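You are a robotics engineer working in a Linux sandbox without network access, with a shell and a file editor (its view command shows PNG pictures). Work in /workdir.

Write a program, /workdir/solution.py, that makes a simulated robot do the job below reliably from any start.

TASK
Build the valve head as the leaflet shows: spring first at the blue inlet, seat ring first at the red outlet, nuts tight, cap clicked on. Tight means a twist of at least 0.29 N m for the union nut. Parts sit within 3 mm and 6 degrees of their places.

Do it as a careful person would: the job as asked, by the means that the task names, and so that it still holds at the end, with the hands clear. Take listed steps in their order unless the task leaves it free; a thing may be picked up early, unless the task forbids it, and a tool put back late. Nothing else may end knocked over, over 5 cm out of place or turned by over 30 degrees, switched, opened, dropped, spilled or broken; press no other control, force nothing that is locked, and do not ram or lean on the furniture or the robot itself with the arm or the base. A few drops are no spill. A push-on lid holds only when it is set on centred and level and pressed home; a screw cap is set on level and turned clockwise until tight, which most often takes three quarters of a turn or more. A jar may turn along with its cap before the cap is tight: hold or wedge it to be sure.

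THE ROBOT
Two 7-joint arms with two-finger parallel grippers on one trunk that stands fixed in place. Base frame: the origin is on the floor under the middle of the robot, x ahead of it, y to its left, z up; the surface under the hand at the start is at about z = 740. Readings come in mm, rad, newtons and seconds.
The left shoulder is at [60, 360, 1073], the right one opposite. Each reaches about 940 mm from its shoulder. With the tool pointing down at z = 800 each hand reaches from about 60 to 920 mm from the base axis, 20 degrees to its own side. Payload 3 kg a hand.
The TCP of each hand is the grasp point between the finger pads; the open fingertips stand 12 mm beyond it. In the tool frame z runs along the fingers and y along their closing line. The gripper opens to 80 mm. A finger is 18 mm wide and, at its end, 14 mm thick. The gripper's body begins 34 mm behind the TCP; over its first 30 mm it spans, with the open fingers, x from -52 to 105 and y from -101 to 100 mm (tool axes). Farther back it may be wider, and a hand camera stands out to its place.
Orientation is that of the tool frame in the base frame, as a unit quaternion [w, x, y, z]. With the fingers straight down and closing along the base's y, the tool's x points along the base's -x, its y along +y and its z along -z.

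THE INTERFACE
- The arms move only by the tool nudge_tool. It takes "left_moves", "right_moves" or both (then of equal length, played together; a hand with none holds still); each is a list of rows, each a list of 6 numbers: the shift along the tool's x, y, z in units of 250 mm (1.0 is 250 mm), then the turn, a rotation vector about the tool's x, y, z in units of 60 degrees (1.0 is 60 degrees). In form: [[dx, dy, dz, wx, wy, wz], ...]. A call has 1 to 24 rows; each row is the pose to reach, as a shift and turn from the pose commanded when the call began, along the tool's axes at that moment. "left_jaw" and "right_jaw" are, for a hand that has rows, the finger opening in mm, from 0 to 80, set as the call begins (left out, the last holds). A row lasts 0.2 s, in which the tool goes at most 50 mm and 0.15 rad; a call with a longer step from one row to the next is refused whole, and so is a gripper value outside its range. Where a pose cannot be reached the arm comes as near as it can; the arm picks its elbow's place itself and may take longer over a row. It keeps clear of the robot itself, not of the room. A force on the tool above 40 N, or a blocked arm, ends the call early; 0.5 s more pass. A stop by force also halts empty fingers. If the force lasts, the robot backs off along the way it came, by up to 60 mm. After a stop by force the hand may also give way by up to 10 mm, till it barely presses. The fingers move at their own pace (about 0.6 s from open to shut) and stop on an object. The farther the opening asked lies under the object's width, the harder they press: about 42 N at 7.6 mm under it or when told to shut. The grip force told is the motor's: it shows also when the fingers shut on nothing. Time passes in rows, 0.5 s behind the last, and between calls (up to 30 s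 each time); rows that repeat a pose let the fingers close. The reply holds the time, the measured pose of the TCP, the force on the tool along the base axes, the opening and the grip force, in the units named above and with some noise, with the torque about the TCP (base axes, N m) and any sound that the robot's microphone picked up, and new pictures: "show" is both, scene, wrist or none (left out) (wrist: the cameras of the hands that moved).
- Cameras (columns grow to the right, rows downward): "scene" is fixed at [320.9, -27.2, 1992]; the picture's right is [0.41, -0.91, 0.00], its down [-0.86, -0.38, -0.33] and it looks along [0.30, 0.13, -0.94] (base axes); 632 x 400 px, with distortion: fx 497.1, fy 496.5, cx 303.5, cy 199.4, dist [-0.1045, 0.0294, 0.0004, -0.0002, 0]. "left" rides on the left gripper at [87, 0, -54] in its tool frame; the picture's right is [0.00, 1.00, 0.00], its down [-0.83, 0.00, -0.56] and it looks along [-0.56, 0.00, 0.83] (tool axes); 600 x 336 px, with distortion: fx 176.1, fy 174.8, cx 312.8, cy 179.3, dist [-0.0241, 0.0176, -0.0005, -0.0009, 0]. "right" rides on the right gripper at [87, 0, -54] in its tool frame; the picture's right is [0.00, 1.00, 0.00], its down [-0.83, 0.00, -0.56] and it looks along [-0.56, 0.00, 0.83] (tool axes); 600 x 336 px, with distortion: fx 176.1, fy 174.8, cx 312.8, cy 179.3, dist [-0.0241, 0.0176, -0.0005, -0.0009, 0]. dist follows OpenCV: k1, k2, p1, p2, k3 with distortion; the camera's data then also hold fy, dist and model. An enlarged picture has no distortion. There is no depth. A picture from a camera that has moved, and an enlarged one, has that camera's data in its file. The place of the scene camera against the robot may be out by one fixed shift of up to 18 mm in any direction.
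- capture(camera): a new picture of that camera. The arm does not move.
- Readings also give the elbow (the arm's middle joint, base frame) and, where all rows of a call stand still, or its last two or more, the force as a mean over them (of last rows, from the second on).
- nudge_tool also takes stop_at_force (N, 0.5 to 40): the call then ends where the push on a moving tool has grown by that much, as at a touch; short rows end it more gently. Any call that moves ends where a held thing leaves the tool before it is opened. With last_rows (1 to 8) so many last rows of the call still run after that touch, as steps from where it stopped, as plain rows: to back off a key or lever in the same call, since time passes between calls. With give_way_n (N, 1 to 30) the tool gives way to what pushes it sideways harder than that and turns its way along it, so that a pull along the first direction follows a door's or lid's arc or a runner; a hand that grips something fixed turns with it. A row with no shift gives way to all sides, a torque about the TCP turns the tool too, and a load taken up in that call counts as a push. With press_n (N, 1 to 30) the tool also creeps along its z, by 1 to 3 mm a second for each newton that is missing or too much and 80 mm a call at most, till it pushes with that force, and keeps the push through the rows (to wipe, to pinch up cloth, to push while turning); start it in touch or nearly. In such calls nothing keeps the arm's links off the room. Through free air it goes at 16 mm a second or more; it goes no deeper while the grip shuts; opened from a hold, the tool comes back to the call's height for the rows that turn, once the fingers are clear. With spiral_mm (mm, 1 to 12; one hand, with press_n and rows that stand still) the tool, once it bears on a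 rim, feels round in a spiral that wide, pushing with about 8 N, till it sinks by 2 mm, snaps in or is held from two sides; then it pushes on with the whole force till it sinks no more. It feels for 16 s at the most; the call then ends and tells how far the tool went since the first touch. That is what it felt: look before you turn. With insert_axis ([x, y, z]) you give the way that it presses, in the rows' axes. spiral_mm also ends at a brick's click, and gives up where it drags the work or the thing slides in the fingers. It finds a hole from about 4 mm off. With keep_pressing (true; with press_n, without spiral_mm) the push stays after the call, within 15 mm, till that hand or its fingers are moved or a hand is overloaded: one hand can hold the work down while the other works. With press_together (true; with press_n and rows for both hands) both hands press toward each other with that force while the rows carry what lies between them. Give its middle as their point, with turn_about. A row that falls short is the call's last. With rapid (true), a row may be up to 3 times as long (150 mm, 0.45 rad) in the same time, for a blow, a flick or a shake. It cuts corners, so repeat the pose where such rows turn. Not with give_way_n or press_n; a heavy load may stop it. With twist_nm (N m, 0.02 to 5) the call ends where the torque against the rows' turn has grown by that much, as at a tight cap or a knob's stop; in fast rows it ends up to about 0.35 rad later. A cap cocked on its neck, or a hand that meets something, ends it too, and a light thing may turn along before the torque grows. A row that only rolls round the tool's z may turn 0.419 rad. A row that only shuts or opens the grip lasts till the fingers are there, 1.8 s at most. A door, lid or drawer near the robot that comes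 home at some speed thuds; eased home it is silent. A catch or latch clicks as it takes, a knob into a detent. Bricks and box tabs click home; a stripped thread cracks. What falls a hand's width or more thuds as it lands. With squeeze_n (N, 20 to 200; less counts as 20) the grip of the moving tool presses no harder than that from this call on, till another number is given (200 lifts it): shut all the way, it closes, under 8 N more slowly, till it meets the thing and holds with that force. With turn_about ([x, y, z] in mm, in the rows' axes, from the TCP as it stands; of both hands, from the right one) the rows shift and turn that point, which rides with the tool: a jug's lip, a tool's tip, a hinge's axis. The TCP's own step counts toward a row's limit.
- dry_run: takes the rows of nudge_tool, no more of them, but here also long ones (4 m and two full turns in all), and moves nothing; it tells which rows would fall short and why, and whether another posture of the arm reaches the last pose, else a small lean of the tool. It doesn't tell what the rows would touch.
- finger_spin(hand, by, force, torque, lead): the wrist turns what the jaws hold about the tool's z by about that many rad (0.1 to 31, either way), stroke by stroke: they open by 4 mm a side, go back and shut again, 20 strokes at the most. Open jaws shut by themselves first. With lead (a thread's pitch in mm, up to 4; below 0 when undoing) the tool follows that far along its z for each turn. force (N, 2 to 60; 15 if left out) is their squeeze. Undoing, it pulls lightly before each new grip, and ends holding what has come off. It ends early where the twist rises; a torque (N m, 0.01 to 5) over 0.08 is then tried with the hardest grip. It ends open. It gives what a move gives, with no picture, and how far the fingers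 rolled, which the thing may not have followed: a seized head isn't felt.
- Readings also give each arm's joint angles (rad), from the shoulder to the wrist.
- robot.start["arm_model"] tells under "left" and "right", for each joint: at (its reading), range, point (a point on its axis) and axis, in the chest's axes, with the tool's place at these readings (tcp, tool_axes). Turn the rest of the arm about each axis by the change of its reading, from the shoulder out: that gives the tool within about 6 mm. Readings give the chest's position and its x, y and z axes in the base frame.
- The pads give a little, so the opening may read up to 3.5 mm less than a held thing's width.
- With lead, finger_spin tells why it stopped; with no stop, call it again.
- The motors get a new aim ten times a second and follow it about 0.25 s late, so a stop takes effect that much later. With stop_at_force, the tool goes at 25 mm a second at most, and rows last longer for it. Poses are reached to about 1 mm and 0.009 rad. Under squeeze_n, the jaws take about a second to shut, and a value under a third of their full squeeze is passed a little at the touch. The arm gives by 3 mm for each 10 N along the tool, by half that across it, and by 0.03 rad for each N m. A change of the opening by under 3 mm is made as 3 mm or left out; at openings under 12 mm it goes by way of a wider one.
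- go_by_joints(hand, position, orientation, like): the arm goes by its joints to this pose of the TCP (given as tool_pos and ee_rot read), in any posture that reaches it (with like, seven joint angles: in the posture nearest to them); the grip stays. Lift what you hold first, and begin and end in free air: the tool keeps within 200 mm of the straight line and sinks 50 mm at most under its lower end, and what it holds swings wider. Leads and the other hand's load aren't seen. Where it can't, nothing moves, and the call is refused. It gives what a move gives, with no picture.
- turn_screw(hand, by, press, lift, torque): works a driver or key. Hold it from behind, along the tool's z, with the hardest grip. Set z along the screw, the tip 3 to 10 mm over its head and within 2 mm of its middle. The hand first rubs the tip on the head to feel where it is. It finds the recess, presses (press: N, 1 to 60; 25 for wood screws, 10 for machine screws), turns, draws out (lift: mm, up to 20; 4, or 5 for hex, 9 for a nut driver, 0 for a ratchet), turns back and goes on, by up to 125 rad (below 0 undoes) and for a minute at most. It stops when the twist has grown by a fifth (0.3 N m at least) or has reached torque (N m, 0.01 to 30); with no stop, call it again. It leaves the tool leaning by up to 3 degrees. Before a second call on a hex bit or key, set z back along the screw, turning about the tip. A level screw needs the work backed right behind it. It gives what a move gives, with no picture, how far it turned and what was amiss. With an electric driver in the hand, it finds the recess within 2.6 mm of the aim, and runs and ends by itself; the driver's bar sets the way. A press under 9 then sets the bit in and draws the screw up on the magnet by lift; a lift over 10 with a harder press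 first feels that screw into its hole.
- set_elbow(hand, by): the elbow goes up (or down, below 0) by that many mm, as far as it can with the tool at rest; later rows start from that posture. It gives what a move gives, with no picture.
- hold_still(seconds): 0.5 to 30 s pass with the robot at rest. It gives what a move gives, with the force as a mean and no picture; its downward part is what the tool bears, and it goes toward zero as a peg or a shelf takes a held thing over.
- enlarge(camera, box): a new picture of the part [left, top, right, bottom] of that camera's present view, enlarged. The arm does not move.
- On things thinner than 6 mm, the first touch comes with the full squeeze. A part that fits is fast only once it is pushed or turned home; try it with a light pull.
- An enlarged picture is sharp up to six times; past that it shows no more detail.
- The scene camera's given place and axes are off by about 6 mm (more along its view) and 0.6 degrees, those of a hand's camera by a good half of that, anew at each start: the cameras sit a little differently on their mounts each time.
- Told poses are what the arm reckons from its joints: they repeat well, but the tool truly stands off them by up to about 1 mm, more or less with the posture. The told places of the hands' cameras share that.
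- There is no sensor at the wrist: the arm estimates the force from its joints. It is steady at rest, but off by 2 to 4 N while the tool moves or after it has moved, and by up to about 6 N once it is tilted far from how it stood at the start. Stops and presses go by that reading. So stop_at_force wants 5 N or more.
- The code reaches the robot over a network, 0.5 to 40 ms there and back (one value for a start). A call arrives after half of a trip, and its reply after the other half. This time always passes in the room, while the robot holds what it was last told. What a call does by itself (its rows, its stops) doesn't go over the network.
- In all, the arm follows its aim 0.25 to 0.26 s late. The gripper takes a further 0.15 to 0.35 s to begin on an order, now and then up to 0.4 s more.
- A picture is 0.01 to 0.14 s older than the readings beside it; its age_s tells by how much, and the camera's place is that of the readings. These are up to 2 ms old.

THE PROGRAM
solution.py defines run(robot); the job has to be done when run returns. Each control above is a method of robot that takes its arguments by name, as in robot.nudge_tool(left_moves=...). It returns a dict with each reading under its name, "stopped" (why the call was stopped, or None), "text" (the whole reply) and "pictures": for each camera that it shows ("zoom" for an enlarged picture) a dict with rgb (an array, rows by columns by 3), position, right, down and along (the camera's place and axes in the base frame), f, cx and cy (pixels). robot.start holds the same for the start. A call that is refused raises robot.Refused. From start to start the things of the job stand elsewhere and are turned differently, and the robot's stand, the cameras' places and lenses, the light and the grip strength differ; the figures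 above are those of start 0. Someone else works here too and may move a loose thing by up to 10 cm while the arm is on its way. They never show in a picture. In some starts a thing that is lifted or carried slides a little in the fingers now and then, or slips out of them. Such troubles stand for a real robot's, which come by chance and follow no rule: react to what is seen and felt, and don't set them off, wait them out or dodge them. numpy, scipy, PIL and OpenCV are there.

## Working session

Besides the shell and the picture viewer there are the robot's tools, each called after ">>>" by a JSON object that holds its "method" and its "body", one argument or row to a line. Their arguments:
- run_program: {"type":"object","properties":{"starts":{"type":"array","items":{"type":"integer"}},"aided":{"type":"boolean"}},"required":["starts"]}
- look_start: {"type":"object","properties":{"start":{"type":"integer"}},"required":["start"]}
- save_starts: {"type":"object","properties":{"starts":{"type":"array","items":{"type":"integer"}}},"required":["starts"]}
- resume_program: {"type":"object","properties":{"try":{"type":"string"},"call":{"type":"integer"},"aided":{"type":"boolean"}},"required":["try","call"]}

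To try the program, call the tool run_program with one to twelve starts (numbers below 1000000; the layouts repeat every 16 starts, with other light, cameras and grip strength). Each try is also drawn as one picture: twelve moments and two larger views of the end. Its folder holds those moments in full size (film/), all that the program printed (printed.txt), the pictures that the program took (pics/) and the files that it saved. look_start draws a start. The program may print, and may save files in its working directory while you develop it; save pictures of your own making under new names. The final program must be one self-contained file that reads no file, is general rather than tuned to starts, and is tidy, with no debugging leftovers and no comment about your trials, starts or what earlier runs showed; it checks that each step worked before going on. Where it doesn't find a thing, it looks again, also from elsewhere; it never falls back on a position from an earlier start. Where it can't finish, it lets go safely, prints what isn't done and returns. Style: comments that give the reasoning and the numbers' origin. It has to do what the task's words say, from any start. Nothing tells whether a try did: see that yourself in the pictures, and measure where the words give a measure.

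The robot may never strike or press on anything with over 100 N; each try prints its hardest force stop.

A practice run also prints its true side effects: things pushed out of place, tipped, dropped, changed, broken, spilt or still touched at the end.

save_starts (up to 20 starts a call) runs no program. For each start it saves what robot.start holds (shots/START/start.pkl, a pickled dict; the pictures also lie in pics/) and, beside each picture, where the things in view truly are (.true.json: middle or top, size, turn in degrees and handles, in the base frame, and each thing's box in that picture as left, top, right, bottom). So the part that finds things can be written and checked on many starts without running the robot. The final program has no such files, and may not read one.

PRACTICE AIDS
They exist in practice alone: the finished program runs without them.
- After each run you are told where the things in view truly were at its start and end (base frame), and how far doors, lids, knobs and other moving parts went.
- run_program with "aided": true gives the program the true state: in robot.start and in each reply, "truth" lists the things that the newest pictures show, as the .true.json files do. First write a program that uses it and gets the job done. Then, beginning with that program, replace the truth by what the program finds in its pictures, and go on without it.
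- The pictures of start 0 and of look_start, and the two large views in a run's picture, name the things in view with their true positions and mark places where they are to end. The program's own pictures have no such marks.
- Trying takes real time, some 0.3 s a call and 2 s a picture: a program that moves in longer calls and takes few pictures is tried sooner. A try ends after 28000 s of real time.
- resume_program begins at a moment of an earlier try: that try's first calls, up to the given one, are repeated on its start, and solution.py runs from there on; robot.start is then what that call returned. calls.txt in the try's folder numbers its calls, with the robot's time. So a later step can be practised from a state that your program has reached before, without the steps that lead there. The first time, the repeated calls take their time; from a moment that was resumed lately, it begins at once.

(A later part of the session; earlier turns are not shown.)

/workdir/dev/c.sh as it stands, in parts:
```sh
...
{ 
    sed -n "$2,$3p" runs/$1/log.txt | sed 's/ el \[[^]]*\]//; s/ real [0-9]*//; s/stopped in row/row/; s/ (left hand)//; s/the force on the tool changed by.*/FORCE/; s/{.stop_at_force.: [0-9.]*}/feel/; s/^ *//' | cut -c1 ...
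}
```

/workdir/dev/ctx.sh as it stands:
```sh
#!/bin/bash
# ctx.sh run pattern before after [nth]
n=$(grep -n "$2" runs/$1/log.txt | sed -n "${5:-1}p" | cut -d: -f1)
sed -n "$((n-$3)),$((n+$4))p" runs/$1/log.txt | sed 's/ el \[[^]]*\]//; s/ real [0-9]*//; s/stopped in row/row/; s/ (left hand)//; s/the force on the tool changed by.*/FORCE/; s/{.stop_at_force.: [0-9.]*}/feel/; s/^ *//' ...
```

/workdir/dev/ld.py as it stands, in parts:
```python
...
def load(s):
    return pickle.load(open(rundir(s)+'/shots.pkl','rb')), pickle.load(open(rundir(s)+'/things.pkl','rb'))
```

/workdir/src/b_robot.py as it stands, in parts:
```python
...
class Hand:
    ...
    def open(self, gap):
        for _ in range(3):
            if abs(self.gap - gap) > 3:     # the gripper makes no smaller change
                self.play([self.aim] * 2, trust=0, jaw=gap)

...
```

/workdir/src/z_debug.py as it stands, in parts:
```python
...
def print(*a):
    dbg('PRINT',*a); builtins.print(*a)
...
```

>>> {"method": "run_program", "body": {
  "starts": [2,4,6,8,10,12,14,0],
  "aided": true
}}

```text
start 2: the program ran to its end; ended at 2925 s after 1759 calls; force stops 0; side effects: none; picture: runs/034_start2/film.png
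truly, at the start (base frame, mm): valve head body middle [574.0, 56.0, 773.0], turned -116.0 degrees; valve spring middle [434.0, 72.0, 750.0], turned 17.0 degrees; valve ball middle [601.0, 333.0, 751.0], turned 6.0 degrees; seat ring middle [611.0, 210.0, 746.0], turned -80.0 degrees; red gasket middle [735.0, 116.0, 756.0], turned -76.0 degrees; seat ring middle [670.0, 285.0, 746.0], turned -76.0 degrees; valve ball middle [766.0, 287.0, 751.0], turned -7.0 degrees; valve spring middle [508.0, 204.0, 750.0], turned -90.0 degrees; red gasket middle [736.0, 23.0, 756.0], turned -98.0 degrees; barbed hose tail middle [707.0, 208.0, 762.0], turned -104.0 degrees; filling nozzle middle [803.0, 399.0, 767.0], turned -13.0 degrees; union nut middle [450.0, 289.0, 749.0], turned 91.0 degrees; union nut middle [548.0, 428.0, 749.0], turned -156.0 degrees; nozzle cap middle [725.0, 355.0, 750.0], turned -86.0 degrees; coil nut middle [567.0, -207.0, 746.0], turned -90.0 degrees; coil nut middle [642.0, -207.0, 746.0], turned -90.0 degrees
truly, at the end (base frame, mm): 
DROP nozzle body [641.0, 59.0, 1002.0] [([655.0, 47.0, 752.0], 104)]
 -> True 135 calls
DROP union nut mat [486.0, 288.0, 1001.0] [([462.0, 321.0, 749.0], 0)]
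 -> True 47 calls
DROP hose tail body [581.0, 54.0, 1001.0] [([564.0, 169.0, 755.0], 102)]
 M: a wall or a leaflet is in the hand's way
 M: a wall or a leaflet is in the hand's way
 M: a wall or a leaflet is in the hand's way
 M: a wall or a leaflet is in the hand's way
 M: a wall or a leaflet is in the hand's way
 F: no hose tail is to be seen
 -> False 1080 calls
DROP seat ring mat [647.0, 208.0, 1002.0] [([677.0, 254.0, 746.0], 180)]
 M: the fingers met something above the seat ring
 M: the fingers met something above the seat ring
 -> True 148 calls
DROP cap body [603.0, 4.0, 1001.0] [([725.0, 355.0, 750.0], 0)]
 -> True 88 calls

start 4: the program ran to its end; ended at 1139 s after 714 calls; force stops 0; side effects: head tail is still touched; picture: runs/034_start4/film.png
truly, at the start (base frame, mm): valve head body middle [487.0, 2.0, 773.0], turned -52.0 degrees; valve spring middle [586.0, 154.0, 750.0], turned -104.0 degrees; valve ball middle [690.0, 179.0, 751.0], turned -96.0 degrees; seat ring middle [639.0, 59.0, 746.0], turned 155.0 degrees; red gasket middle [737.0, 112.0, 756.0], turned -90.0 degrees; seat ring middle [658.0, 205.0, 746.0], turned -130.0 degrees; valve ball middle [616.0, -37.0, 751.0], turned -165.0 degrees; valve spring middle [511.0, 298.0, 750.0], turned -88.0 degrees; red gasket middle [742.0, -14.0, 752.0], turned -88.0 degrees; barbed hose tail middle [805.0, 69.0, 762.0], turned 51.0 degrees; filling nozzle middle [729.0, 341.0, 767.0], turned -129.0 degrees; union nut middle [584.0, 431.0, 749.0], turned 99.0 degrees; union nut middle [583.0, 347.0, 749.0], turned -160.0 degrees; nozzle cap middle [654.0, 262.0, 750.0], turned -61.0 degrees; coil nut middle [567.0, -207.0, 746.0], turned -90.0 degrees; coil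 nut middle [642.0, -207.0, 746.0], turned -90.0 degrees
truly, at the end (base frame, mm): valve head body middle [487.0, 2.0, 773.0], turned -52.0 degrees; valve spring middle [586.0, 154.0, 750.0], turned -104.0 degrees; valve ball middle [690.0, 179.0, 751.0], turned -96.0 degrees; seat ring middle [639.0, 59.0, 746.0], turned 155.0 degrees; red gasket middle [737.0, 112.0, 756.0], turned -90.0 degrees; seat ring middle [658.0, 205.0, 746.0], turned -130.0 degrees; valve ball middle [616.0, -37.0, 751.0], turned -165.0 degrees; valve spring middle [511.0, 298.0, 750.0], turned -88.0 degrees; red gasket middle [742.0, -14.0, 752.0], turned -88.0 degrees; barbed hose tail middle [383.0, 91.0, 848.0], turned -6.0 degrees; filling nozzle middle [729.0, 341.0, 767.0], turned -129.0 degrees; union nut middle [584.0, 431.0, 749.0], turned 99.0 degrees; union nut middle [475.0, 171.0, 749.0], turned 112.0 degrees; nozzle cap middle [654.0, 262.0, 750.0], turned -61.0 degrees; coil nut middle [567.0, -207.0, 746.0], turned -90.0 degrees; blue valve middle [692.0, -367.0, 773.0], turned -90.0 degrees
DROP union nut body [541.0, -13.0, 1002.0] [([512.0, 53.0, 761.0], 149)]
 M: the union nut is not where and as it was thought to be
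 M: the union nut is not where and as it was thought to be
 M: the union nut is not where and as it was thought to be
 M: the union nut is not where and as it was thought to be
 M: the union nut is not where and as it was thought to be
 M: the arm was stopped on its way
 -> True 225 calls
DROP hose tail body [449.0, 27.0, 1002.0] [([307.0, 48.0, 755.0], 102)]
 M: a wall or a leaflet is in the hand's way
 M: a wall or a leaflet is in the hand's way
 M: the arm was stopped on its way
 M: the arm was stopped on its way
 M: the arm was stopped on its way
 M: the arm was stopped on its way
 M: the arm was stopped on its way
 M: the arm was stopped on its way
 M: the arm was stopped on its way
 M: the arm was stopped on its way
 M: the arm was stopped on its way
 M: the arm was stopped on its way
 -> False 335 calls
Trying again: the arm was stopped on its way.
Trying again: the arm was stopped on its way.
Trying again: the arm was stopped on its way.
 M: the arm was stopped on its way
 M: the arm was stopped on its way
 M: the arm was stopped on its way
 M: the arm was stopped on its way
 M: the arm was stopped on its way
 M: the arm was stopped on its way
 M: the arm was stopped on its way
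 M: the arm was stopped on its way
 M: the arm was stopped on its way
 M: the arm was stopped on its way
 M: the arm was stopped on its way
 M: the arm was stopped on its way
could not pick cap

start 6: the program ran to its end; ended at 381 s after 256 calls; force stops 0; side effects: head nut0 is still touched; picture: runs/034_start6/film.png
truly, at the start (base frame, mm): valve head body middle [446.0, 81.0, 773.0], turned 104.0 degrees; valve spring middle [517.0, 215.0, 750.0], turned -160.0 degrees; valve ball middle [629.0, 18.0, 751.0], turned -168.0 degrees; seat ring middle [691.0, 200.0, 746.0], turned -59.0 degrees; red gasket middle [748.0, 120.0, 756.0], turned -94.0 degrees; seat ring middle [751.0, 193.0, 746.0], turned -122.0 degrees; valve ball middle [635.0, -63.0, 751.0], turned 29.0 degrees; valve spring middle [522.0, 284.0, 750.0], turned -21.0 degrees; red gasket middle [734.0, 49.0, 756.0], turned -93.0 degrees; barbed hose tail middle [760.0, 292.0, 762.0], turned 54.0 degrees; filling nozzle middle [801.0, 49.0, 767.0], turned 104.0 degrees; union nut middle [416.0, 377.0, 749.0], turned -19.0 degrees; union nut middle [637.0, 448.0, 749.0], turned -82.0 degrees; nozzle cap middle [837.0, 435.0, 750.0], turned -155.0 degrees; coil nut middle [642.0, -207.0, 746.0], turned -90.0 degrees; coil nut middle [717.0, -207.0, 746.0], turned -90.0 degrees
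truly, at the end (base frame, mm): valve head body middle [446.0, 81.0, 773.0], turned 104.0 degrees; valve spring middle [517.0, 215.0, 750.0], turned -160.0 degrees; valve ball middle [629.0, 18.0, 751.0], turned -168.0 degrees; seat ring middle [691.0, 200.0, 746.0], turned -59.0 degrees; red gasket middle [748.0, 120.0, 756.0], turned -94.0 degrees; seat ring middle [751.0, 193.0, 746.0], turned -122.0 degrees; valve ball middle [635.0, -63.0, 751.0], turned 29.0 degrees; valve spring middle [522.0, 284.0, 750.0], turned -21.0 degrees; red gasket middle [499.0, 137.0, 742.0], turned 153.0 degrees; barbed hose tail middle [760.0, 292.0, 762.0], turned 54.0 degrees; filling nozzle middle [801.0, 49.0, 767.0], turned 104.0 degrees; union nut middle [416.0, 376.0, 749.0], turned -19.0 degrees; union nut middle [637.0, 448.0, 749.0], turned -82.0 degrees; nozzle cap middle [482.0, -54.0, 750.0], turned -109.0 degrees; coil nut middle [567.0, -207.0, 746.0], turned -90.0 degrees; blue valve middle [692.0, -367.0, 773.0], turned -90.0 degrees
DROP gasket body [496.0, 128.0, 1002.0] [([499.0, 137.0, 742.0], 180)]
 M: there is no room to take the gasket
 M: there is no room to take the gasket
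 M: there is no room to take the gasket
 M: there is no room to take the gasket
 M: there is no room to take the gasket
 M: there is no room to take the gasket
 M: there is no room to take the gasket
 M: there is no room to take the gasket
 M: there is no room to take the gasket
 M: there is no room to take the gasket
 M: there is no room to take the gasket
 M: there is no room to take the gasket
 -> False 41 calls
DROP cap body [501.0, 4.0, 1001.0] [([475.0, -32.0, 750.0], 180)]
 -> True 51 calls
Traceback (most recent call last):
  File "solution.py", line 1844, in run
    ax=next(p for p in (posture(y,pitch) for y in rng.permutation(np.arange(-180,180,10))) if j.attains(level(t.at)+UP*830,p) and p[:,2]@unit(level(t.at-h.shoulder))>0.1)
StopIteration

start 8: the program ran to its end; ended at 289 s after 206 calls; force stops 0; side effects: head nozzle is still touched; picture: runs/034_start8/film.png
truly, at the start (base frame, mm): valve head body middle [642.0, -50.0, 773.0], turned -10.0 degrees; valve spring middle [618.0, 184.0, 750.0], turned -61.0 degrees; valve ball middle [707.0, 27.0, 751.0], turned 20.0 degrees; seat ring middle [743.0, 217.0, 746.0], turned -69.0 degrees; red gasket middle [837.0, 112.0, 756.0], turned -90.0 degrees; seat ring middle [840.0, 280.0, 746.0], turned 30.0 degrees; valve ball middle [764.0, -40.0, 751.0], turned 94.0 degrees; valve spring middle [669.0, 303.0, 750.0], turned -59.0 degrees; red gasket middle [826.0, 38.0, 753.0], turned -91.0 degrees; barbed hose tail middle [705.0, 121.0, 762.0], turned -119.0 degrees; filling nozzle middle [597.0, 253.0, 767.0], turned 49.0 degrees; union nut middle [490.0, 301.0, 749.0], turned 57.0 degrees; union nut middle [651.0, 420.0, 749.0], turned -23.0 degrees; nozzle cap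 middle [842.0, 218.0, 750.0], turned -177.0 degrees; coil nut middle [667.0, -207.0, 746.0], turned -90.0 degrees; coil nut middle [742.0, -207.0, 746.0], turned -90.0 degrees
truly, at the end (base frame, mm): valve head body middle [642.0, -50.0, 773.0], turned -10.0 degrees; valve spring middle [618.0, 184.0, 750.0], turned -61.0 degrees; valve ball middle [707.0, 27.0, 751.0], turned 20.0 degrees; seat ring middle [743.0, 217.0, 746.0], turned -69.0 degrees; red gasket middle [837.0, 112.0, 756.0], turned -90.0 degrees; seat ring middle [840.0, 280.0, 746.0], turned 30.0 degrees; valve ball middle [764.0, -40.0, 751.0], turned 94.0 degrees; valve spring middle [669.0, 303.0, 750.0], turned -59.0 degrees; red gasket middle [826.0, 38.0, 753.0], turned -91.0 degrees; barbed hose tail middle [705.0, 121.0, 762.0], turned -119.0 degrees; filling nozzle middle [599.0, 251.0, 810.0], turned -98.0 degrees; union nut middle [490.0, 301.0, 749.0], turned 57.0 degrees; union nut middle [651.0, 420.0, 749.0], turned -23.0 degrees; nozzle cap middle [641.0, 81.0, 750.0], turned 112.0 degrees; coil nut middle [667.0, -207.0, 746.0], turned -90.0 degrees; valve head leaflet middle [1016.0, 96.0, 873.0], turned -98.0 degrees
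DROP cap body [712.0, -27.0, 1001.0] [([694.0, 93.0, 750.0], 180)]
 -> True 54 calls
Traceback (most recent call last):
  File "solution.py", line 1845, in run
    j.travel(level(t.at)+UP*rng.uniform(790,830),ax)
    ~~~~~~~~^^^^^^^^^^^^^^^^^^^^^^^^^^^^^^^^^^^^^^^^
  File "solution.py", line 1021, in travel
    raise Mishap("the arm was stopped on its way")
<run_path>.Mishap: the arm was stopped on its way

start 10: the program ran to its end; ended at 402 s after 259 calls; force stops 0; side effects: head gasket0 is still touched; picture: runs/034_start10/film.png
truly, at the start (base frame, mm): valve head body middle [584.0, 37.0, 773.0], turned -146.0 degrees; valve spring middle [614.0, 193.0, 750.0], turned -71.0 degrees; valve ball middle [828.0, -186.0, 751.0], turned 131.0 degrees; seat ring middle [694.0, 154.0, 746.0], turned -66.0 degrees; red gasket middle [784.0, 119.0, 756.0], turned -85.0 degrees; seat ring middle [742.0, 264.0, 746.0], turned -96.0 degrees; valve ball middle [728.0, -74.0, 751.0], turned 0.0 degrees; valve spring middle [578.0, 293.0, 750.0], turned 91.0 degrees; red gasket middle [790.0, 52.0, 756.0], turned -71.0 degrees; barbed hose tail middle [555.0, 198.0, 762.0], turned -143.0 degrees; filling nozzle middle [833.0, 249.0, 767.0], turned 80.0 degrees; union nut middle [594.0, 445.0, 749.0], turned -145.0 degrees; union nut middle [732.0, 407.0, 749.0], turned -78.0 degrees; nozzle cap middle [803.0, 414.0, 750.0], turned 87.0 degrees; coil nut middle [617.0, -207.0, 746.0], turned -90.0 degrees; coil nut middle [692.0, -207.0, 746.0], turned -90.0 degrees
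truly, at the end (base frame, mm): valve head body middle [584.0, 37.0, 773.0], turned -146.0 degrees; valve spring middle [614.0, 193.0, 750.0], turned -71.0 degrees; valve ball middle [828.0, -186.0, 751.0], turned 131.0 degrees; seat ring middle [694.0, 154.0, 746.0], turned -66.0 degrees; red gasket middle [791.0, 206.0, 784.0], turned -129.0 degrees; seat ring middle [742.0, 264.0, 746.0], turned -96.0 degrees; valve ball middle [728.0, -74.0, 751.0], turned 0.0 degrees; valve spring middle [578.0, 293.0, 750.0], turned 91.0 degrees; red gasket middle [790.0, 52.0, 756.0], turned -71.0 degrees; barbed hose tail middle [555.0, 198.0, 762.0], turned -143.0 degrees; filling nozzle middle [464.0, 144.0, 767.0], turned -27.0 degrees; union nut middle [594.0, 445.0, 749.0], turned -145.0 degrees; union nut middle [732.0, 407.0, 749.0], turned -78.0 degrees; nozzle cap middle [803.0, 414.0, 750.0], turned 87.0 degrees; valve head leaflet middle [990.0, 151.0, 873.0], turned -92.0 degrees; coil nut middle [617.0, -207.0, 746.0], turned -90.0 degrees
DROP nozzle body [581.0, 63.0, 1001.0] [([514.0, 114.0, 752.0], 104)]
 -> True 102 calls
Traceback (most recent call last):
  File "solution.py", line 1845, in run
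    j.travel(level(t.at)+UP*rng.uniform(790,830),ax)
    ~~~~~~~~^^^^^^^^^^^^^^^^^^^^^^^^^^^^^^^^^^^^^^^^
  File "solution.py", line 1021, in travel
    raise Mishap("the arm was stopped on its way")
<run_path>.Mishap: the arm was stopped on its way

start 12: the program ran to its end; ended at 4318 s after 2505 calls; force stops 0; side effects: head cap is still touched; picture: runs/034_start12/film.png
truly, at the start (base frame, mm): valve head body middle [622.0, -62.0, 773.0], turned -87.0 degrees; valve spring middle [654.0, 144.0, 750.0], turned -68.0 degrees; valve ball middle [629.0, 253.0, 751.0], turned -164.0 degrees; seat ring middle [569.0, 150.0, 746.0], turned -115.0 degrees; red gasket middle [738.0, 122.0, 756.0], turned -87.0 degrees; seat ring middle [680.0, 290.0, 746.0], turned 160.0 degrees; valve ball middle [531.0, 87.0, 751.0], turned -47.0 degrees; valve spring middle [502.0, 262.0, 750.0], turned -96.0 degrees; red gasket middle [737.0, 64.0, 756.0], turned -86.0 degrees; barbed hose tail middle [463.0, 134.0, 762.0], turned 78.0 degrees; filling nozzle middle [595.0, 85.0, 767.0], turned 18.0 degrees; union nut middle [418.0, 261.0, 749.0], turned -39.0 degrees; union nut middle [527.0, 409.0, 749.0], turned -102.0 degrees; nozzle cap middle [766.0, 334.0, 750.0], turned -166.0 degrees; coil nut middle [642.0, -207.0, 746.0], turned -90.0 degrees; coil nut middle [717.0, -207.0, 746.0], turned -90.0 degrees
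truly, at the end (base frame, mm): valve head body middle [622.0, -62.0, 773.0], turned -87.0 degrees; valve spring middle [1011.0, -113.0, 755.0], turned -126.0 degrees; valve ball middle [629.0, 253.0, 751.0], turned -164.0 degrees; seat ring middle [635.0, 36.0, 746.0], turned -55.0 degrees; red gasket middle [738.0, 122.0, 756.0], turned -87.0 degrees; seat ring middle [680.0, 290.0, 746.0], turned 160.0 degrees; valve ball middle [531.0, 87.0, 751.0], turned -47.0 degrees; valve spring middle [502.0, 262.0, 750.0], turned -96.0 degrees; red gasket middle [737.0, 64.0, 756.0], turned -86.0 degrees; barbed hose tail middle [463.0, 134.0, 762.0], turned 78.0 degrees; filling nozzle middle [670.0, -53.0, 752.0], turned 180.0 degrees; union nut middle [418.0, 261.0, 749.0], turned -39.0 degrees; union nut middle [527.0, 409.0, 749.0], turned -102.0 degrees; nozzle cap middle [747.0, 252.0, 848.0], turned 57.0 degrees; valve head leaflet middle [904.0, 199.0, 873.0], turned -91.0 degrees; coil nut middle [567.0, -207.0, 746.0], turned -90.0 degrees
DROP spring body [681.0, -83.0, 1001.0] [([1011.0, -113.0, 755.0], 90)]
 M: a wall or a leaflet is in the hand's way
 M: a wall or a leaflet is in the hand's way
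 M: a wall or a leaflet is in the hand's way
 M: a wall or a leaflet is in the hand's way
 M: a wall or a leaflet is in the hand's way
 M: a wall or a leaflet is in the hand's way
 M: a wall or a leaflet is in the hand's way
 M: a wall or a leaflet is in the hand's way
 M: a wall or a leaflet is in the hand's way
 M: a wall or a leaflet is in the hand's way
 M: a wall or a leaflet is in the hand's way
 M: a wall or a leaflet is in the hand's way
 -> False 1358 calls
DROP seat ring body [683.0, -41.0, 1002.0] [([695.0, -29.0, 755.0], 90)]
 M: the seat ring is not where and as it was thought to be
 M: the seat ring is not where and as it was thought to be
 M: the seat ring is not where and as it was thought to be
 M: the seat ring is not where and as it was thought to be
 M: the seat ring is not where and as it was thought to be
 M: the seat ring is not where and as it was thought to be
 M: the seat ring is not where and as it was thought to be
 M: the seat ring is not where and as it was thought to be
 M: the seat ring is not where and as it was thought to be
 M: the seat ring is not where and as it was thought to be
 M: the seat ring is not where and as it was thought to be
 M: the seat ring is not where and as it was thought to be
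 -> False 801 calls
DROP nozzle body [675.0, -78.0, 1001.0] [([670.0, -53.0, 752.0], 104)]
 M: there is no room to take the nozzle
 M: there is no room to take the nozzle
 M: there is no room to take the nozzle
 M: there is no room to take the nozzle
 M: there is no room to take the nozzle
 M: there is no room to take the nozzle
 M: there is no room to take the nozzle
 M: there is no room to take the nozzle
 M: there is no room to take the nozzle
 M: there is no room to take the nozzle
 M: there is no room to take the nozzle
 M: there is no room to take the nozzle
 -> False 68 calls
 M: the fingers did not close on the cap as they should
 M: the cap is not where and as it was thought to be
 M: the fingers met something above the cap
Traceback (most recent call last):
  File "solution.py", line 1845, in run
    j.travel(level(t.at)+UP*rng.uniform(790,830),ax)
    ~~~~~~~~^^^^^^^^^^^^^^^^^^^^^^^^^^^^^^^^^^^^^^^^
  File "solution.py", line 1021, in travel
    raise Mishap("the arm was stopped on its way")
<run_path>.Mishap: the arm was stopped on its way

start 14: the program ran to its end; ended at 965 s after 685 calls; force stops 0; side effects: none; picture: runs/034_start14/film.png
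truly, at the start (base frame, mm): valve head body middle [660.0, 135.0, 773.0], turned -75.0 degrees; valve spring middle [777.0, 274.0, 750.0], turned -76.0 degrees; valve ball middle [717.0, 16.0, 751.0], turned -17.0 degrees; seat ring middle [832.0, 238.0, 746.0], turned -96.0 degrees; red gasket middle [837.0, 162.0, 756.0], turned -90.0 degrees; seat ring middle [748.0, 355.0, 746.0], turned -73.0 degrees; valve ball middle [659.0, 25.0, 751.0], turned -26.0 degrees; valve spring middle [625.0, 252.0, 750.0], turned 153.0 degrees; red gasket middle [835.0, 79.0, 756.0], turned -86.0 degrees; barbed hose tail middle [763.0, -55.0, 762.0], turned -159.0 degrees; filling nozzle middle [917.0, 492.0, 767.0], turned 65.0 degrees; union nut middle [587.0, 346.0, 749.0], turned 55.0 degrees; union nut middle [782.0, 425.0, 749.0], turned -14.0 degrees; nozzle cap middle [850.0, 375.0, 750.0], turned -97.0 degrees; coil nut middle [667.0, -157.0, 746.0], turned -90.0 degrees; coil nut middle [742.0, -157.0, 746.0], turned -90.0 degrees
truly, at the end (base frame, mm): valve head body middle [660.0, 135.0, 773.0], turned -75.0 degrees; valve spring middle [776.0, 281.0, 750.0], turned -73.0 degrees; valve ball middle [738.0, 71.0, 751.0], turned -20.0 degrees; seat ring middle [708.0, 297.0, 746.0], turned 155.0 degrees; red gasket middle [837.0, 162.0, 756.0], turned -90.0 degrees; seat ring middle [748.0, 355.0, 746.0], turned -73.0 degrees; valve ball middle [659.0, 25.0, 751.0], turned -26.0 degrees; valve spring middle [625.0, 252.0, 750.0], turned 153.0 degrees; red gasket middle [835.0, 79.0, 756.0], turned -86.0 degrees; barbed hose tail middle [686.0, -32.0, 762.0], turned 141.0 degrees; filling nozzle middle [573.0, 437.0, 767.0], turned 153.0 degrees; union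 nut middle [614.0, 369.0, 749.0], turned -15.0 degrees; union nut middle [782.0, 425.0, 749.0], turned -14.0 degrees; nozzle cap middle [850.0, 375.0, 750.0], turned -97.0 degrees
DROP seat ring mat [803.0, 212.0, 1002.0] [([826.0, 303.0, 746.0], 0)]
 -> True 51 calls
DROP hose tail mat [716.0, -35.0, 1002.0] [([703.0, -9.0, 762.0], 0)]
 -> True 54 calls
DROP union nut mat [623.0, 345.0, 1001.0] [([614.0, 369.0, 749.0], 0)]
 -> True 47 calls
DROP nozzle mat [749.0, 454.0, 1002.0] [([689.0, 446.0, 752.0], 104)]
 M: the arm was stopped on its way
 M: the arm was stopped on its way
 M: the arm was stopped on its way
 M: the arm was stopped on its way
 M: the arm was stopped on its way
 M: the arm was stopped on its way
 M: the arm was stopped on its way
 M: the arm was stopped on its way
 M: the arm was stopped on its way
 M: the arm was stopped on its way
 M: the arm was stopped on its way
 -> False 169 calls
 M: the arm was stopped on its way
 M: the arm was stopped on its way
 M: the arm was stopped on its way
 M: the arm was stopped on its way
 M: the arm was stopped on its way
 M: the arm was stopped on its way
 M: the arm was stopped on its way
 M: the arm was stopped on its way
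 M: the arm was stopped on its way
 M: the arm was stopped on its way
 M: the arm was stopped on its way
 M: the arm was stopped on its way
could not pick cap

start 0: the program ran to its end; ended at 319 s after 223 calls; force stops 0; side effects: head nut0 is still touched; picture: runs/034_start0/film.png
truly, at the start (base frame, mm): valve head body middle [628.0, -9.0, 773.0], turned 76.0 degrees; valve spring middle [554.0, 158.0, 750.0], turned 79.0 degrees; valve ball middle [714.0, 74.0, 751.0], turned -16.0 degrees; seat ring middle [615.0, 116.0, 746.0], turned -62.0 degrees; red gasket middle [837.0, 112.0, 756.0], turned -90.0 degrees; seat ring middle [616.0, 207.0, 746.0], turned 94.0 degrees; valve ball middle [680.0, 159.0, 751.0], turned 5.0 degrees; valve spring middle [739.0, 308.0, 750.0], turned -90.0 degrees; red gasket middle [832.0, 15.0, 755.0], turned -99.0 degrees; barbed hose tail middle [759.0, 147.0, 762.0], turned -56.0 degrees; filling nozzle middle [820.0, 202.0, 767.0], turned 100.0 degrees; union nut middle [561.0, 318.0, 749.0], turned 1.0 degrees; union nut middle [838.0, 287.0, 749.0], turned 31.0 degrees; nozzle cap middle [786.0, 433.0, 750.0], turned -148.0 degrees; coil nut middle [667.0, -207.0, 746.0], turned -90.0 degrees; coil nut middle [742.0, -207.0, 746.0], turned -90.0 degrees
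truly, at the end (base frame, mm): valve head body middle [628.0, -9.0, 773.0], turned 76.0 degrees; valve spring middle [554.0, 158.0, 750.0], turned 79.0 degrees; valve ball middle [714.0, 74.0, 751.0], turned -16.0 degrees; seat ring middle [615.0, 116.0, 746.0], turned -62.0 degrees; red gasket middle [837.0, 112.0, 756.0], turned -90.0 degrees; seat ring middle [616.0, 207.0, 746.0], turned 94.0 degrees; valve ball middle [680.0, 159.0, 751.0], turned 5.0 degrees; valve spring middle [739.0, 308.0, 750.0], turned -90.0 degrees; red gasket middle [832.0, 15.0, 755.0], turned -99.0 degrees; barbed hose tail middle [510.0, -76.0, 762.0], turned -35.0 degrees; filling nozzle middle [820.0, 202.0, 767.0], turned 100.0 degrees; union nut middle [569.0, 317.0, 783.0], turned -65.0 degrees; union nut middle [838.0, 287.0, 749.0], turned 31.0 degrees; nozzle cap middle [786.0, 433.0, 750.0], turned -148.0 degrees; coil nut middle [667.0, -207.0, 746.0], turned -90.0 degrees
DROP hose tail body [649.0, -68.0, 1002.0] [([613.0, -68.0, 828.0], 0)]
 -> True 87 calls
Traceback (most recent call last):
  File "solution.py", line 1845, in run
    j.travel(level(t.at)+UP*rng.uniform(790,830),ax)
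    ~~~~~~~~^^^^^^^^^^^^^^^^^^^^^^^^^^^^^^^^^^^^^^^^
  File "solution.py", line 1021, in travel
    raise Mishap("the arm was stopped on its way")
<run_path>.Mishap: the arm was stopped on its way
```

```bash
cd /workdir; for s in 0 8 10 12 14 4; do echo == $s; grep -B1 "OFF" runs/034_start$s/log.txt | grep -v "^--" | sed 's/ gap.*el / el /' | cut -c1-260 | head -8; done; grep -c OFF runs/034*/log.txt
```

```text
== 0
    mv l t=319.3 n=9  p=[560.7, 318.2, 793.8] el [293.0, 378.0, 1301.0] 
  OFF 2.0 mm 19.4 deg joints [-9.0, 31.0, 12.0, 149.0, 2.0, -33.0, -162.0]
== 8
    mv l t=288.9 n=9  p=[599.1, 251.6, 809.8] el [291.0, 296.0, 1295.0] 
  OFF 5.5 mm 50.6 deg joints [18.0, 33.0, -7.0, 143.0, -3.0, -33.0, -81.0]
== 10
== 12
    mv l t=4317.5 n=9  p=[741.1, 252.0, 853.9] el [332.0, 334.0, 1252.0] 
  OFF 7.8 mm 25.1 deg joints [3.0, 42.0, 6.0, 120.0, 3.0, -33.0, -152.0]
== 14
    mv l t=932.1 n=9  p=[576.7, 438.9, 884.5] el [288.0, 317.0, 1303.0] 
  OFF 8.1 mm 20.5 deg joints [22.0, 32.0, -35.0, 106.0, -164.0, -32.0, 50.0]
    mv l t=934.2 n=8  p=[575.7, 438.5, 885.3] el [288.0, 320.0, 1304.0] 
  OFF 8.7 mm 19.7 deg joints [21.0, 32.0, -34.0, 106.0, -164.0, -33.0, 51.0]
    mv l t=936.3 n=7  p=[574.9, 438.2, 885.5] el [287.0, 321.0, 1305.0] 
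  OFF 8.9 mm 19.2 deg joints [21.0, 32.0, -34.0, 106.0, -163.0, -33.0, 50.0]
    mv l t=938.4 n=7  p=[573.9, 437.6, 885.5] el [286.0, 323.0, 1306.0] 
  OFF 8.9 mm 18.8 deg joints [21.0, 32.0, -34.0, 107.0, -163.0, -33.0, 50.0]
== 4
    mv tuck t=1119.7 p=[394.8, 115.4, 805.4] el [273.0, 443.0, 1307.0] ['the left forearm leant on something, up to 18 N', 'stopped (left hand): the arm was blocked (forearm on something outside); the commanded pose is now the measure']
  OFF 18.1 mm 0.5 deg joints [-39.0, 35.0, 56.0, 159.0, -13.0, -6.0, -68.0]
runs/034_start0/log.txt:1
runs/034_start10/log.txt:0
runs/034_start12/log.txt:1
runs/034_start14/log.txt:19
runs/034_start2/log.txt:0
runs/034_start4/log.txt:1
runs/034_start6/log.txt:0
runs/034_start8/log.txt:1
```

```bash
cd /workdir; python - <<'EOF'
import pickle,glob,numpy as np
s=pickle.load(open(sorted(glob.glob('shots/*/start.pkl'))[0],'rb'))
m=s['arm_model']
for side in ('left','right'):
    print(side,{k:v for k,v in m[side].items() if k!='joints'} if isinstance(m[side],dict) else '')
    for j in (m[side]['joints'] if isinstance(m[side],dict) else m[side]): print(j)
EOF
grep -rn "dry_run" dev/*.py | head -5; grep -l dry_run runs/*/calls.txt | head
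```

```text
left {'at': [0.05271, -0.0473, 0.02077, 2.30034, 0.00052, 0.89047, 0.07278], 'range': [[-2.86234, 2.86234], [-1.72788, 1.72788], [-2.86234, 2.86234], [0.10472, 3.03687], [-2.86234, 2.86234], [-0.57596, 3.12414], [-3.64774, 2.07694]], 'point': [[60.0, 360.0, 0.0], [60.0, 360.0, 0.0], [45.1, 360.8, 315.6], [127.2, 354.7, 319.6], [476.4, 329.2, 141.5], [476.4, 329.2, 141.5], [564.0, 322.8, 34.3]], 'axis': [[0.0, 0.0, -1.0], [0.0527, 0.9986, 0.0], [0.0473, -0.0025, -0.9989], [0.0734, 0.9973, 0.001], [-0.7742, 0.0564, 0.6304], [0.0731, 0.9973, 0.0006], [0.0018, -0.0007, 1.0]], 'slides': [False, False, False, False, False, False, False], 'tcp': [563.8, 322.9, -65.7], 'tool_axes': [[-1.0, 0.0003, 0.0018], [0.0003, 1.0, 0.0007], [-0.0018, 0.0007, -1.0]]}
dev/x5.py:14:                t=robot.dry_run(left_moves=rows)['text']
runs/032_start5/calls.txtTraceback (most recent call last):
  File "<stdin>", line 6, in <module>
KeyError: 'joints'
```

```bash
cd /workdir; cat dev/x5.py; dev/ctx.sh 034_start2 "a wall or" 6 1; echo; dev/ctx.sh 034_start12 "a wall or" 6 1; echo; dev/ctx.sh 034_start4 "a wall or" 6 1; grep "hunt \[" runs/034_start2/log.txt | grep -v "^>" | cut -c1-150 | head -40
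```

```text
def run(robot):
    print([ (np.degrees(j['range']).round().tolist()) for j in robot.start['arm_model']['left']['joints']] if 'joints' in robot.start['arm_model']['left'] else str(robot.start['arm_model']['left'])[:900])
    j=Job(robot); h=j.hands[0]; j.use(h)
    for x,y in ((480,100),(620,-50),(620,250),(760,100)):
        for pitch in (-48,25):
            out=[]
            for yaw in range(-180,180,30):
                at=np.array([x,y,757.0]); ax=posture(yaw+heading(at-h.shoulder),pitch)
                poses=h.line(h.aim,(at,ax),150,25)[:24]
                a,A=h.aim
                rows=[np.r_[(p-a)@A/250,turn_of(A.T@r)/60].tolist() for p,r in poses]
                t=robot.dry_run(left_moves=rows)['text']
                if yaw==0 and x==480: print(t[:200])
                ok='short' not in t or 'no row' in t.lower()
                out.append(f"{yaw}:{'Y' if ok else 'n'}{'Y' if h.reaches(at,ax) else 'n'}")
                if not ok and h.reaches(at,ax): dbg(x,y,pitch,yaw,t[:300])
            print(x,y,pitch,' '.join(out))
mv r t=726.8 n=5  p=[655.0, -140.9, 1020.1] gap 26.9/0.0 F [-0.9, -1.3, 0.6] Tz 0.19 
mv r t=729.2 n=9  p=[655.1, 29.4, 1019.9] gap 26.9/0.0 F [-0.3, -1.7, 0.1] Tz 0.11 
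mv r t=730.5 n=4  p=[654.8, 49.7, 1020.1] gap 26.9/0.0 F [-0.1, -1.0, -0.1] Tz 0.16 
mv r t=732.5 n=7  p=[660.5, 49.9, 999.0] gap 26.9/0.1 F [-1.0, -1.3, -0.1] Tz 0.05 
mv r t=734.9 n=9  p=[660.5, -121.4, 998.9] gap 26.9/0.0 F [0.0, -0.2, -0.4] Tz 0.03 
mv r t=736.2 n=4  p=[660.2, -140.6, 998.4] gap 26.9/0.1 F [-0.5, -0.5, -1.1] Tz 0.19 
PRINT  M: a wall or a leaflet is in the hand's way
> pick ['hose tail'] call 486

mv r t=349.8 n=4  p=[436.8, 34.9, 1020.5] gap 80.0/0.2 F [-0.3, -1.4, 0.1] Tz 0.05 
mv r t=352.2 n=9  p=[567.0, 34.9, 1020.6] gap 80.0/0.1 F [0.7, -0.6, -0.1] Tz 0.02 
mv r t=352.9 n=1  p=[566.9, 34.8, 1020.6] gap 80.0/0.1 F [0.8, -0.7, -0.1] Tz 0.02 
mv r t=355.4 n=9  p=[566.9, -135.7, 1020.5] gap 80.0/0.0 F [1.0, -0.4, -1.2] Tz 0.05 
mv tuck t=356.4 p=[566.6, -136.0, 1020.3] 
mv r t=357.7 n=4  p=[567.0, -154.1, 1020.5] gap 80.0/0.0 F [0.0, -0.1, -1.3] Tz 0.01 
PRINT  M: a wall or a leaflet is in the hand's way
> pick ['spring'] call 219

mv tuck t=755.4 p=[421.6, 39.3, 1020.2] 
mv r t=756.7 n=4  p=[421.7, 57.8, 1020.2] gap 80.0/0.1 F [0.3, 0.9, -0.8] Tz -0.05 
mv r t=759.1 n=9  p=[551.7, 57.7, 1019.8] gap 80.0/0.0 F [-0.3, 0.7, -0.4] Tz 0.02 
mv r t=759.8 n=1  p=[551.6, 57.8, 1019.9] gap 80.0/0.0 F [-0.3, 0.7, -0.5] Tz 0.01 
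mv r t=762.2 n=9  p=[551.2, -112.3, 1019.6] gap 80.0/0.2 F [0.9, 0.8, -0.1] Tz 0.0 
mv r t=763.5 n=4  p=[551.2, -131.5, 1020.7] gap 80.0/0.1 F [0.2, 0.7, -0.9] Tz -0.07 
PRINT  M: a wall or a leaflet is in the hand's way
> pick ['hose tail'] call 494
  hunt [606.0, 59.0, 861.0] 50 -> ([655.5, 45.6, 750.4], 103, 0.5) truth [([655.0, 47.0, 752.0], 104)]
  hunt [546.0, 55.0, 870.0] 50 -> None truth [([564.0, 169.0, 755.0], 102)]
  hunt [568.0, 58.0, 773.0] 80 -> None truth [([564.0, 169.0, 755.0], 102)]
  hunt [568.0, -210.0, 740.0] 24 -> None truth [([564.0, 169.0, 755.0], 102)]
  hunt [644.0, -211.0, 740.0] 24 -> None truth [([564.0, 169.0, 755.0], 102)]
  hunt [720.0, -211.0, 740.0] 24 -> None truth [([564.0, 169.0, 755.0], 102)]
  hunt [546.0, 55.0, 870.0] 50 -> None truth [([564.0, 169.0, 755.0], 102)]
  hunt [568.0, 58.0, 773.0] 80 -> None truth [([564.0, 169.0, 755.0], 102)]
  hunt [568.0, -211.0, 740.0] 24 -> None truth [([564.0, 169.0, 755.0], 102)]
  hunt [644.0, -211.0, 740.0] 24 -> None truth [([564.0, 169.0, 755.0], 102)]
  hunt [720.0, -211.0, 740.0] 24 -> None truth [([564.0, 169.0, 755.0], 102)]
  hunt [546.0, 55.0, 870.0] 50 -> None truth [([564.0, 169.0, 755.0], 102)]
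  hunt [568.0, 58.0, 773.0] 80 -> None truth [([564.0, 169.0, 755.0], 102)]
  hunt [568.0, -211.0, 740.0] 24 -> None truth [([564.0, 169.0, 755.0], 102)]
  hunt [644.0, -211.0, 740.0] 24 -> None truth [([564.0, 169.0, 755.0], 102)]
  hunt [720.0, -211.0, 740.0] 24 -> None truth [([564.0, 169.0, 755.0], 102)]
  hunt [546.0, 55.0, 870.0] 50 -> None truth [([564.0, 169.0, 755.0], 102)]
  hunt [568.0, 58.0, 773.0] 80 -> None truth [([564.0, 169.0, 755.0], 102)]
  hunt [568.0, -211.0, 740.0] 24 -> None truth [([564.0, 169.0, 755.0], 102)]
  hunt [644.0, -212.0, 740.0] 24 -> None truth [([564.0, 169.0, 755.0], 102)]
  hunt [720.0, -211.0, 740.0] 24 -> None truth [([564.0, 169.0, 755.0], 102)]
  hunt [546.0, 55.0, 870.0] 50 -> None truth [([564.0, 169.0, 755.0], 102)]
  hunt [568.0, 58.0, 773.0] 80 -> None truth [([564.0, 169.0, 755.0], 102)]
  hunt [568.0, -210.0, 740.0] 24 -> None truth [([564.0, 169.0, 755.0], 102)]
  hunt [644.0, -211.0, 740.0] 24 -> None truth [([564.0, 169.0, 755.0], 102)]
  hunt [720.0, -211.0, 740.0] 24 -> None truth [([564.0, 169.0, 755.0], 102)]
  hunt [546.0, 55.0, 870.0] 50 -> None truth [([564.0, 169.0, 755.0], 102)]
  hunt [568.0, 58.0, 773.0] 80 -> None truth [([564.0, 169.0, 755.0], 102)]
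  hunt [568.0, -210.0, 740.0] 24 -> None truth [([564.0, 169.0, 755.0], 102)]
  hunt [644.0, -211.0, 740.0] 24 -> None truth [([564.0, 169.0, 755.0], 102)]
  hunt [720.0, -211.0, 740.0] 24 -> None truth [([564.0, 169.0, 755.0], 102)]
  hunt [546.0, 55.0, 870.0] 50 -> None truth [([564.0, 169.0, 755.0], 102)]
  hunt [568.0, 58.0, 773.0] 80 -> None truth [([564.0, 169.0, 755.0], 102)]
  hunt [568.0, -208.0, 740.0] 24 -> None truth [([564.0, 169.0, 755.0], 102)]
  hunt [643.0, -207.0, 740.0] 24 -> None truth [([564.0, 169.0, 755.0], 102)]
  hunt [719.0, -208.0, 740.0] 24 -> None truth [([564.0, 169.0, 755.0], 102)]
  hunt [546.0, 55.0, 870.0] 50 -> None truth [([564.0, 169.0, 755.0], 102)]
  hunt [568.0, 58.0, 773.0] 80 -> None truth [([564.0, 169.0, 755.0], 102)]
  hunt [568.0, -208.0, 740.0] 24 -> None truth [([564.0, 169.0, 755.0], 102)]
  hunt [643.0, -208.0, 740.0] 24 -> None truth [([564.0, 169.0, 755.0], 102)]
```

View /workdir/runs/034_start2/map.png

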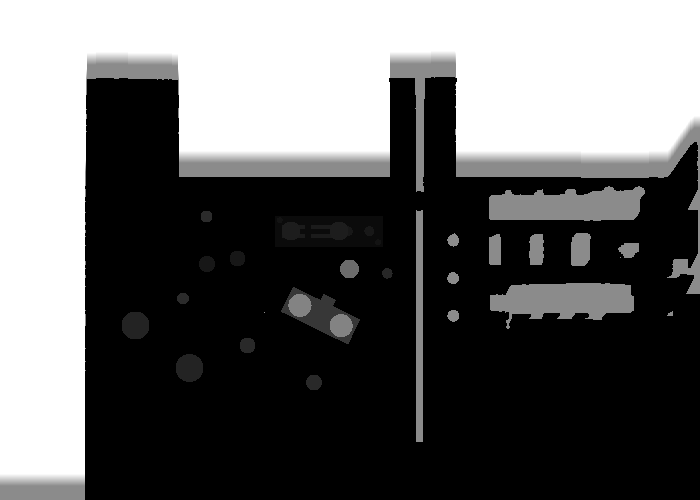

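```bash
cd /workdir; f(){ grep -v "^    mv\|^  try\|identify cpu\|^> locate\|^> plan\|^> hunt\|^> pick\|^> examine" runs/$1/log.txt | sed -n "/$2/,\$p" | head -$3 | sed 's/ real [0-9]*//' | cut -c1-175; }; f 034_start12 "DROP seat" 24; echo; f 034_start4 "DROP union" 30; echo; f 034_start2 "DROP seat" 32
```

```text
PRINT DROP seat ring body [683.0, -41.0, 1002.0] [([695.0, -29.0, 755.0], 90)]
> survey [] call 1470
  hunt [648.0, -41.0, 857.0] 50 -> ([693.8, -30.0, 754.4], 88, 0.42) truth [([695.0, -29.0, 755.0], 90), ([680.0, 290.0, 746.0], 0)]
  grip left [694.9, -29.0, 764.5] yaw -48 pitch 0 lack 34.3
  fit#46 [examine] seat ring at [693.7, -30.1, 755.5] tilt 90.3 score 0.73 col 0.19 | err [-1.3, -1.1, 0.5] tilt 90
  fit#47 [examine] seat ring at [693.8, -30.2, 755.4] tilt 90.5 score 0.71 col 0.15 | err [-1.2, -1.2, 0.4] tilt 90
  hunt [694.0, -30.0, 754.0] 24 -> ([693.8, -30.3, 755.2], 90, 0.52) truth [([695.0, -29.0, 755.0], 90), ([680.0, 290.0, 746.0], 0)]
PRINT  M: the seat ring is not where and as it was thought to be
  grip left [694.8, -29.4, 764.5] yaw -49 pitch 0 lack 21.4
  fit#48 [examine] seat ring at [693.7, -29.9, 755.8] tilt 89.6 score 0.75 col 0.14 | err [-1.3, -0.9, 0.8] tilt 90
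  fit#49 [examine] seat ring at [693.7, -29.8, 755.6] tilt 89.2 score 0.72 col 0.15 | err [-1.3, -0.8, 0.6] tilt 90
  hunt [694.0, -30.0, 755.0] 24 -> None truth [([695.0, -29.0, 755.0], 90), ([680.0, 290.0, 746.0], 0)]
PRINT  M: the seat ring is not where and as it was thought to be
> survey [] call 1557
  hunt [694.0, -30.0, 755.0] 50 -> ([693.8, -30.0, 754.9], 87, 0.46) truth [([695.0, -29.0, 755.0], 90), ([680.0, 290.0, 746.0], 0)]
  grip left [694.8, -29.2, 764.5] yaw -49 pitch 0 lack 26.1
  fit#50 [examine] seat ring at [693.8, -30.1, 755.6] tilt 90.2 score 0.75 col 0.14 | err [-1.2, -1.1, 0.6] tilt 90
  fit#51 [examine] seat ring at [693.6, -29.9, 755.9] tilt 90.4 score 0.72 col 0.15 | err [-1.4, -0.9, 0.9] tilt 90
  hunt [694.0, -30.0, 755.0] 24 -> None truth [([695.0, -29.0, 755.0], 90), ([680.0, 290.0, 746.0], 0)]
PRINT  M: the seat ring is not where and as it was thought to be
> survey [] call 1627
  hunt [694.0, -30.0, 755.0] 50 -> ([693.6, -30.1, 754.9], 87, 0.44) truth [([695.0, -29.0, 755.0], 90), ([680.0, 290.0, 746.0], 0)]
  grip left [694.7, -29.2, 764.5] yaw -49 pitch 0 lack 26.7
  fit#52 [examine] seat ring at [693.6, -29.7, 755.6] tilt 90.4 score 0.76 col 0.19 | err [-1.4, -0.7, 0.6] tilt 90

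PRINT DROP union nut body [541.0, -13.0, 1002.0] [([512.0, 53.0, 761.0], 149)]
> survey [] call 88
  grip left [511.0, 50.0, 763.0] yaw -130 pitch 0 lack 0.0
  fit#30 [examine] union nut at [504.4, 50.5, 749.0] tilt 0.0 score 0.33 col 0.83 | err [-7.6, -2.5, -12.0] tilt 149
  hunt [511.0, 50.0, 749.0] 24 -> ([511.1, 50.2, 749.5], 10, 0.45) truth [([584.0, 431.0, 749.0], 0), ([512.0, 53.0, 761.0], 149)]
PRINT  M: the union nut is not where and as it was thought to be
  grip left [512.7, 51.9, 763.2] yaw 50 pitch -10 lack 0.0
  fit#31 [examine] union nut at [510.5, 51.9, 752.9] tilt 11.0 score 0.33 col 0.92 | err [-1.5, -1.1, -8.1] tilt 149
  hunt [511.0, 50.0, 749.0] 24 -> ([511.4, 50.4, 748.4], 5, 0.44) truth [([584.0, 431.0, 749.0], 0), ([512.0, 53.0, 761.0], 149)]
PRINT  M: the union nut is not where and as it was thought to be
  grip left [511.4, 50.4, 763.0] yaw -130 pitch 0 lack 0.0
  fit#32 [examine] union nut at [504.5, 50.3, 749.0] tilt 0.0 score 0.33 col 0.83 | err [-7.5, -2.7, -12.0] tilt 149
  hunt [511.0, 50.0, 749.0] 24 -> ([511.4, 51.0, 751.1], 13, 0.4) truth [([584.0, 431.0, 749.0], 0), ([512.0, 53.0, 761.0], 149)]
PRINT  M: the union nut is not where and as it was thought to be
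  grip left [516.2, 57.2, 762.2] yaw 33 pitch -40 lack 0.0
  fit#33 [examine] union nut at [512.0, 50.1, 748.8] tilt 12.1 score 0.51 col 1.00 | err [0.0, -2.9, -12.2] tilt 149
  fit#34 [examine] union nut at [511.6, 49.7, 751.0] tilt 14.0 score 0.49 col 1.00 | err [-0.4, -3.3, -10.0] tilt 149
  grip left [516.3, 56.0, 762.1] yaw 50 pitch -40 lack 0.0
  fit#35 [pick] union nut at [511.2, 50.2, 751.0] tilt 14.0 score 0.28 col 1.00 | err [-0.8, -2.8, -10.0] tilt 149
> close_on [] call 191
  TILTED ('union nut', (513.0, 53.0, 761.0)) 149
  fit#36 [close_on] union nut at [512.9, 50.9, 751.0] tilt 5.3 score 0.37 col 1.00 | err [-0.1, -2.1, -10.0] tilt 149
  load [-2.38, -1.71, 12.59] gap 55.0
> set_down [] call 193
  TILTED ('union nut', (513.0, 53.0, 796.0)) 149
  fit#37 [check_load] union nut at [513.1, 52.2, 786.0] tilt 7.8 score 0.35 col 0.88 | err [0.1, -0.8, -10.0] tilt 149
  load [-2.81, -0.58, 12.03] False
  TILTED ('union nut', (526.0, 153.0, 805.0)) 160
  grip left [517.6, 131.1, 763.0] yaw 20 pitch 0 lack 0.0
  fit#38 [examine] union nut at [519.1, 128.0, 749.0] tilt 0.0 score 0.42 col 0.83 | err [0.1, 0.0, 0.0] tilt 180

PRINT DROP seat ring mat [647.0, 208.0, 1002.0] [([677.0, 254.0, 746.0], 180)]
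> survey [] call 1484
  grip left [677.0, 254.0, 759.8] yaw -10 pitch 0 lack 0.0
  fit#68 [examine] seat ring at [677.7, 254.0, 745.8] tilt 0.0 score 0.90 col 0.68 | err [0.7, 0.0, -0.2] tilt 180
  grip left [677.7, 254.0, 759.8] yaw -10 pitch 0 lack 0.0
PRINT  M: the fingers met something above the seat ring
> survey [] call 1532
  grip left [677.0, 254.0, 759.8] yaw 20 pitch 0 lack 0.0
  fit#69 [examine] seat ring at [677.4, 253.9, 745.8] tilt 0.0 score 0.90 col 0.74 | err [0.4, -0.1, -0.2] tilt 180
  grip left [677.4, 253.9, 759.8] yaw 20 pitch 0 lack 0.0
PRINT  M: the fingers met something above the seat ring
> survey [] call 1581
  grip left [677.0, 254.0, 759.8] yaw -40 pitch 0 lack 0.0
  fit#70 [examine] seat ring at [677.7, 254.0, 745.8] tilt 0.0 score 0.87 col 0.63 | err [0.7, 0.0, -0.2] tilt 180
  grip left [677.7, 254.0, 759.8] yaw -40 pitch 0 lack 0.0
> close_on [] call 1630
  fit#71 [close_on] seat ring at [677.6, 254.0, 745.8] tilt 0.1 score 0.73 col 0.24 | err [0.6, -1.0, -0.2] tilt 180
  load [-0.25, -0.36, 13.9] gap 28.8
PRINT  -> True 148 calls
> set_down [] call 1632
  fit#72 [check_load] seat ring at [677.7, 253.2, 825.5] tilt 0.3 score 0.66 col 0.14 | err [0.7, -0.8, -0.5] tilt 180
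  load [-0.25, -0.3, 13.9] True
  grip left [725.0, 355.0, 757.8] yaw 0 pitch 0 lack 0.0
  fit#73 [examine] cap at [725.6, 354.7, 749.8] tilt 0.0 score 0.93 col 1.00 | err [0.6, -0.3, -0.2] tilt 0
  grip left [725.6, 354.7, 757.8] yaw 0 pitch 0 lack 0.0
> close_on [] call 1650
  fit#74 [close_on] cap at [725.6, 354.4, 749.8] tilt 0.0 score 0.77 col 0.95 | err [0.6, -0.6, -0.2] tilt 0
  load [0.03, -0.12, 8.1] gap 18.6
PRINT DROP cap body [603.0, 4.0, 1001.0] [([725.0, 355.0, 750.0], 0)]
> survey [] call 1661
  grip right [797.0, -139.0, 757.8] yaw 0 pitch 0 lack 0.0
  fit#75 [examine] cap at [798.1, -138.6, 749.8] tilt 0.0 score 0.82 col 1.00 | err [73.1, -493.6, -0.2] tilt 0
```

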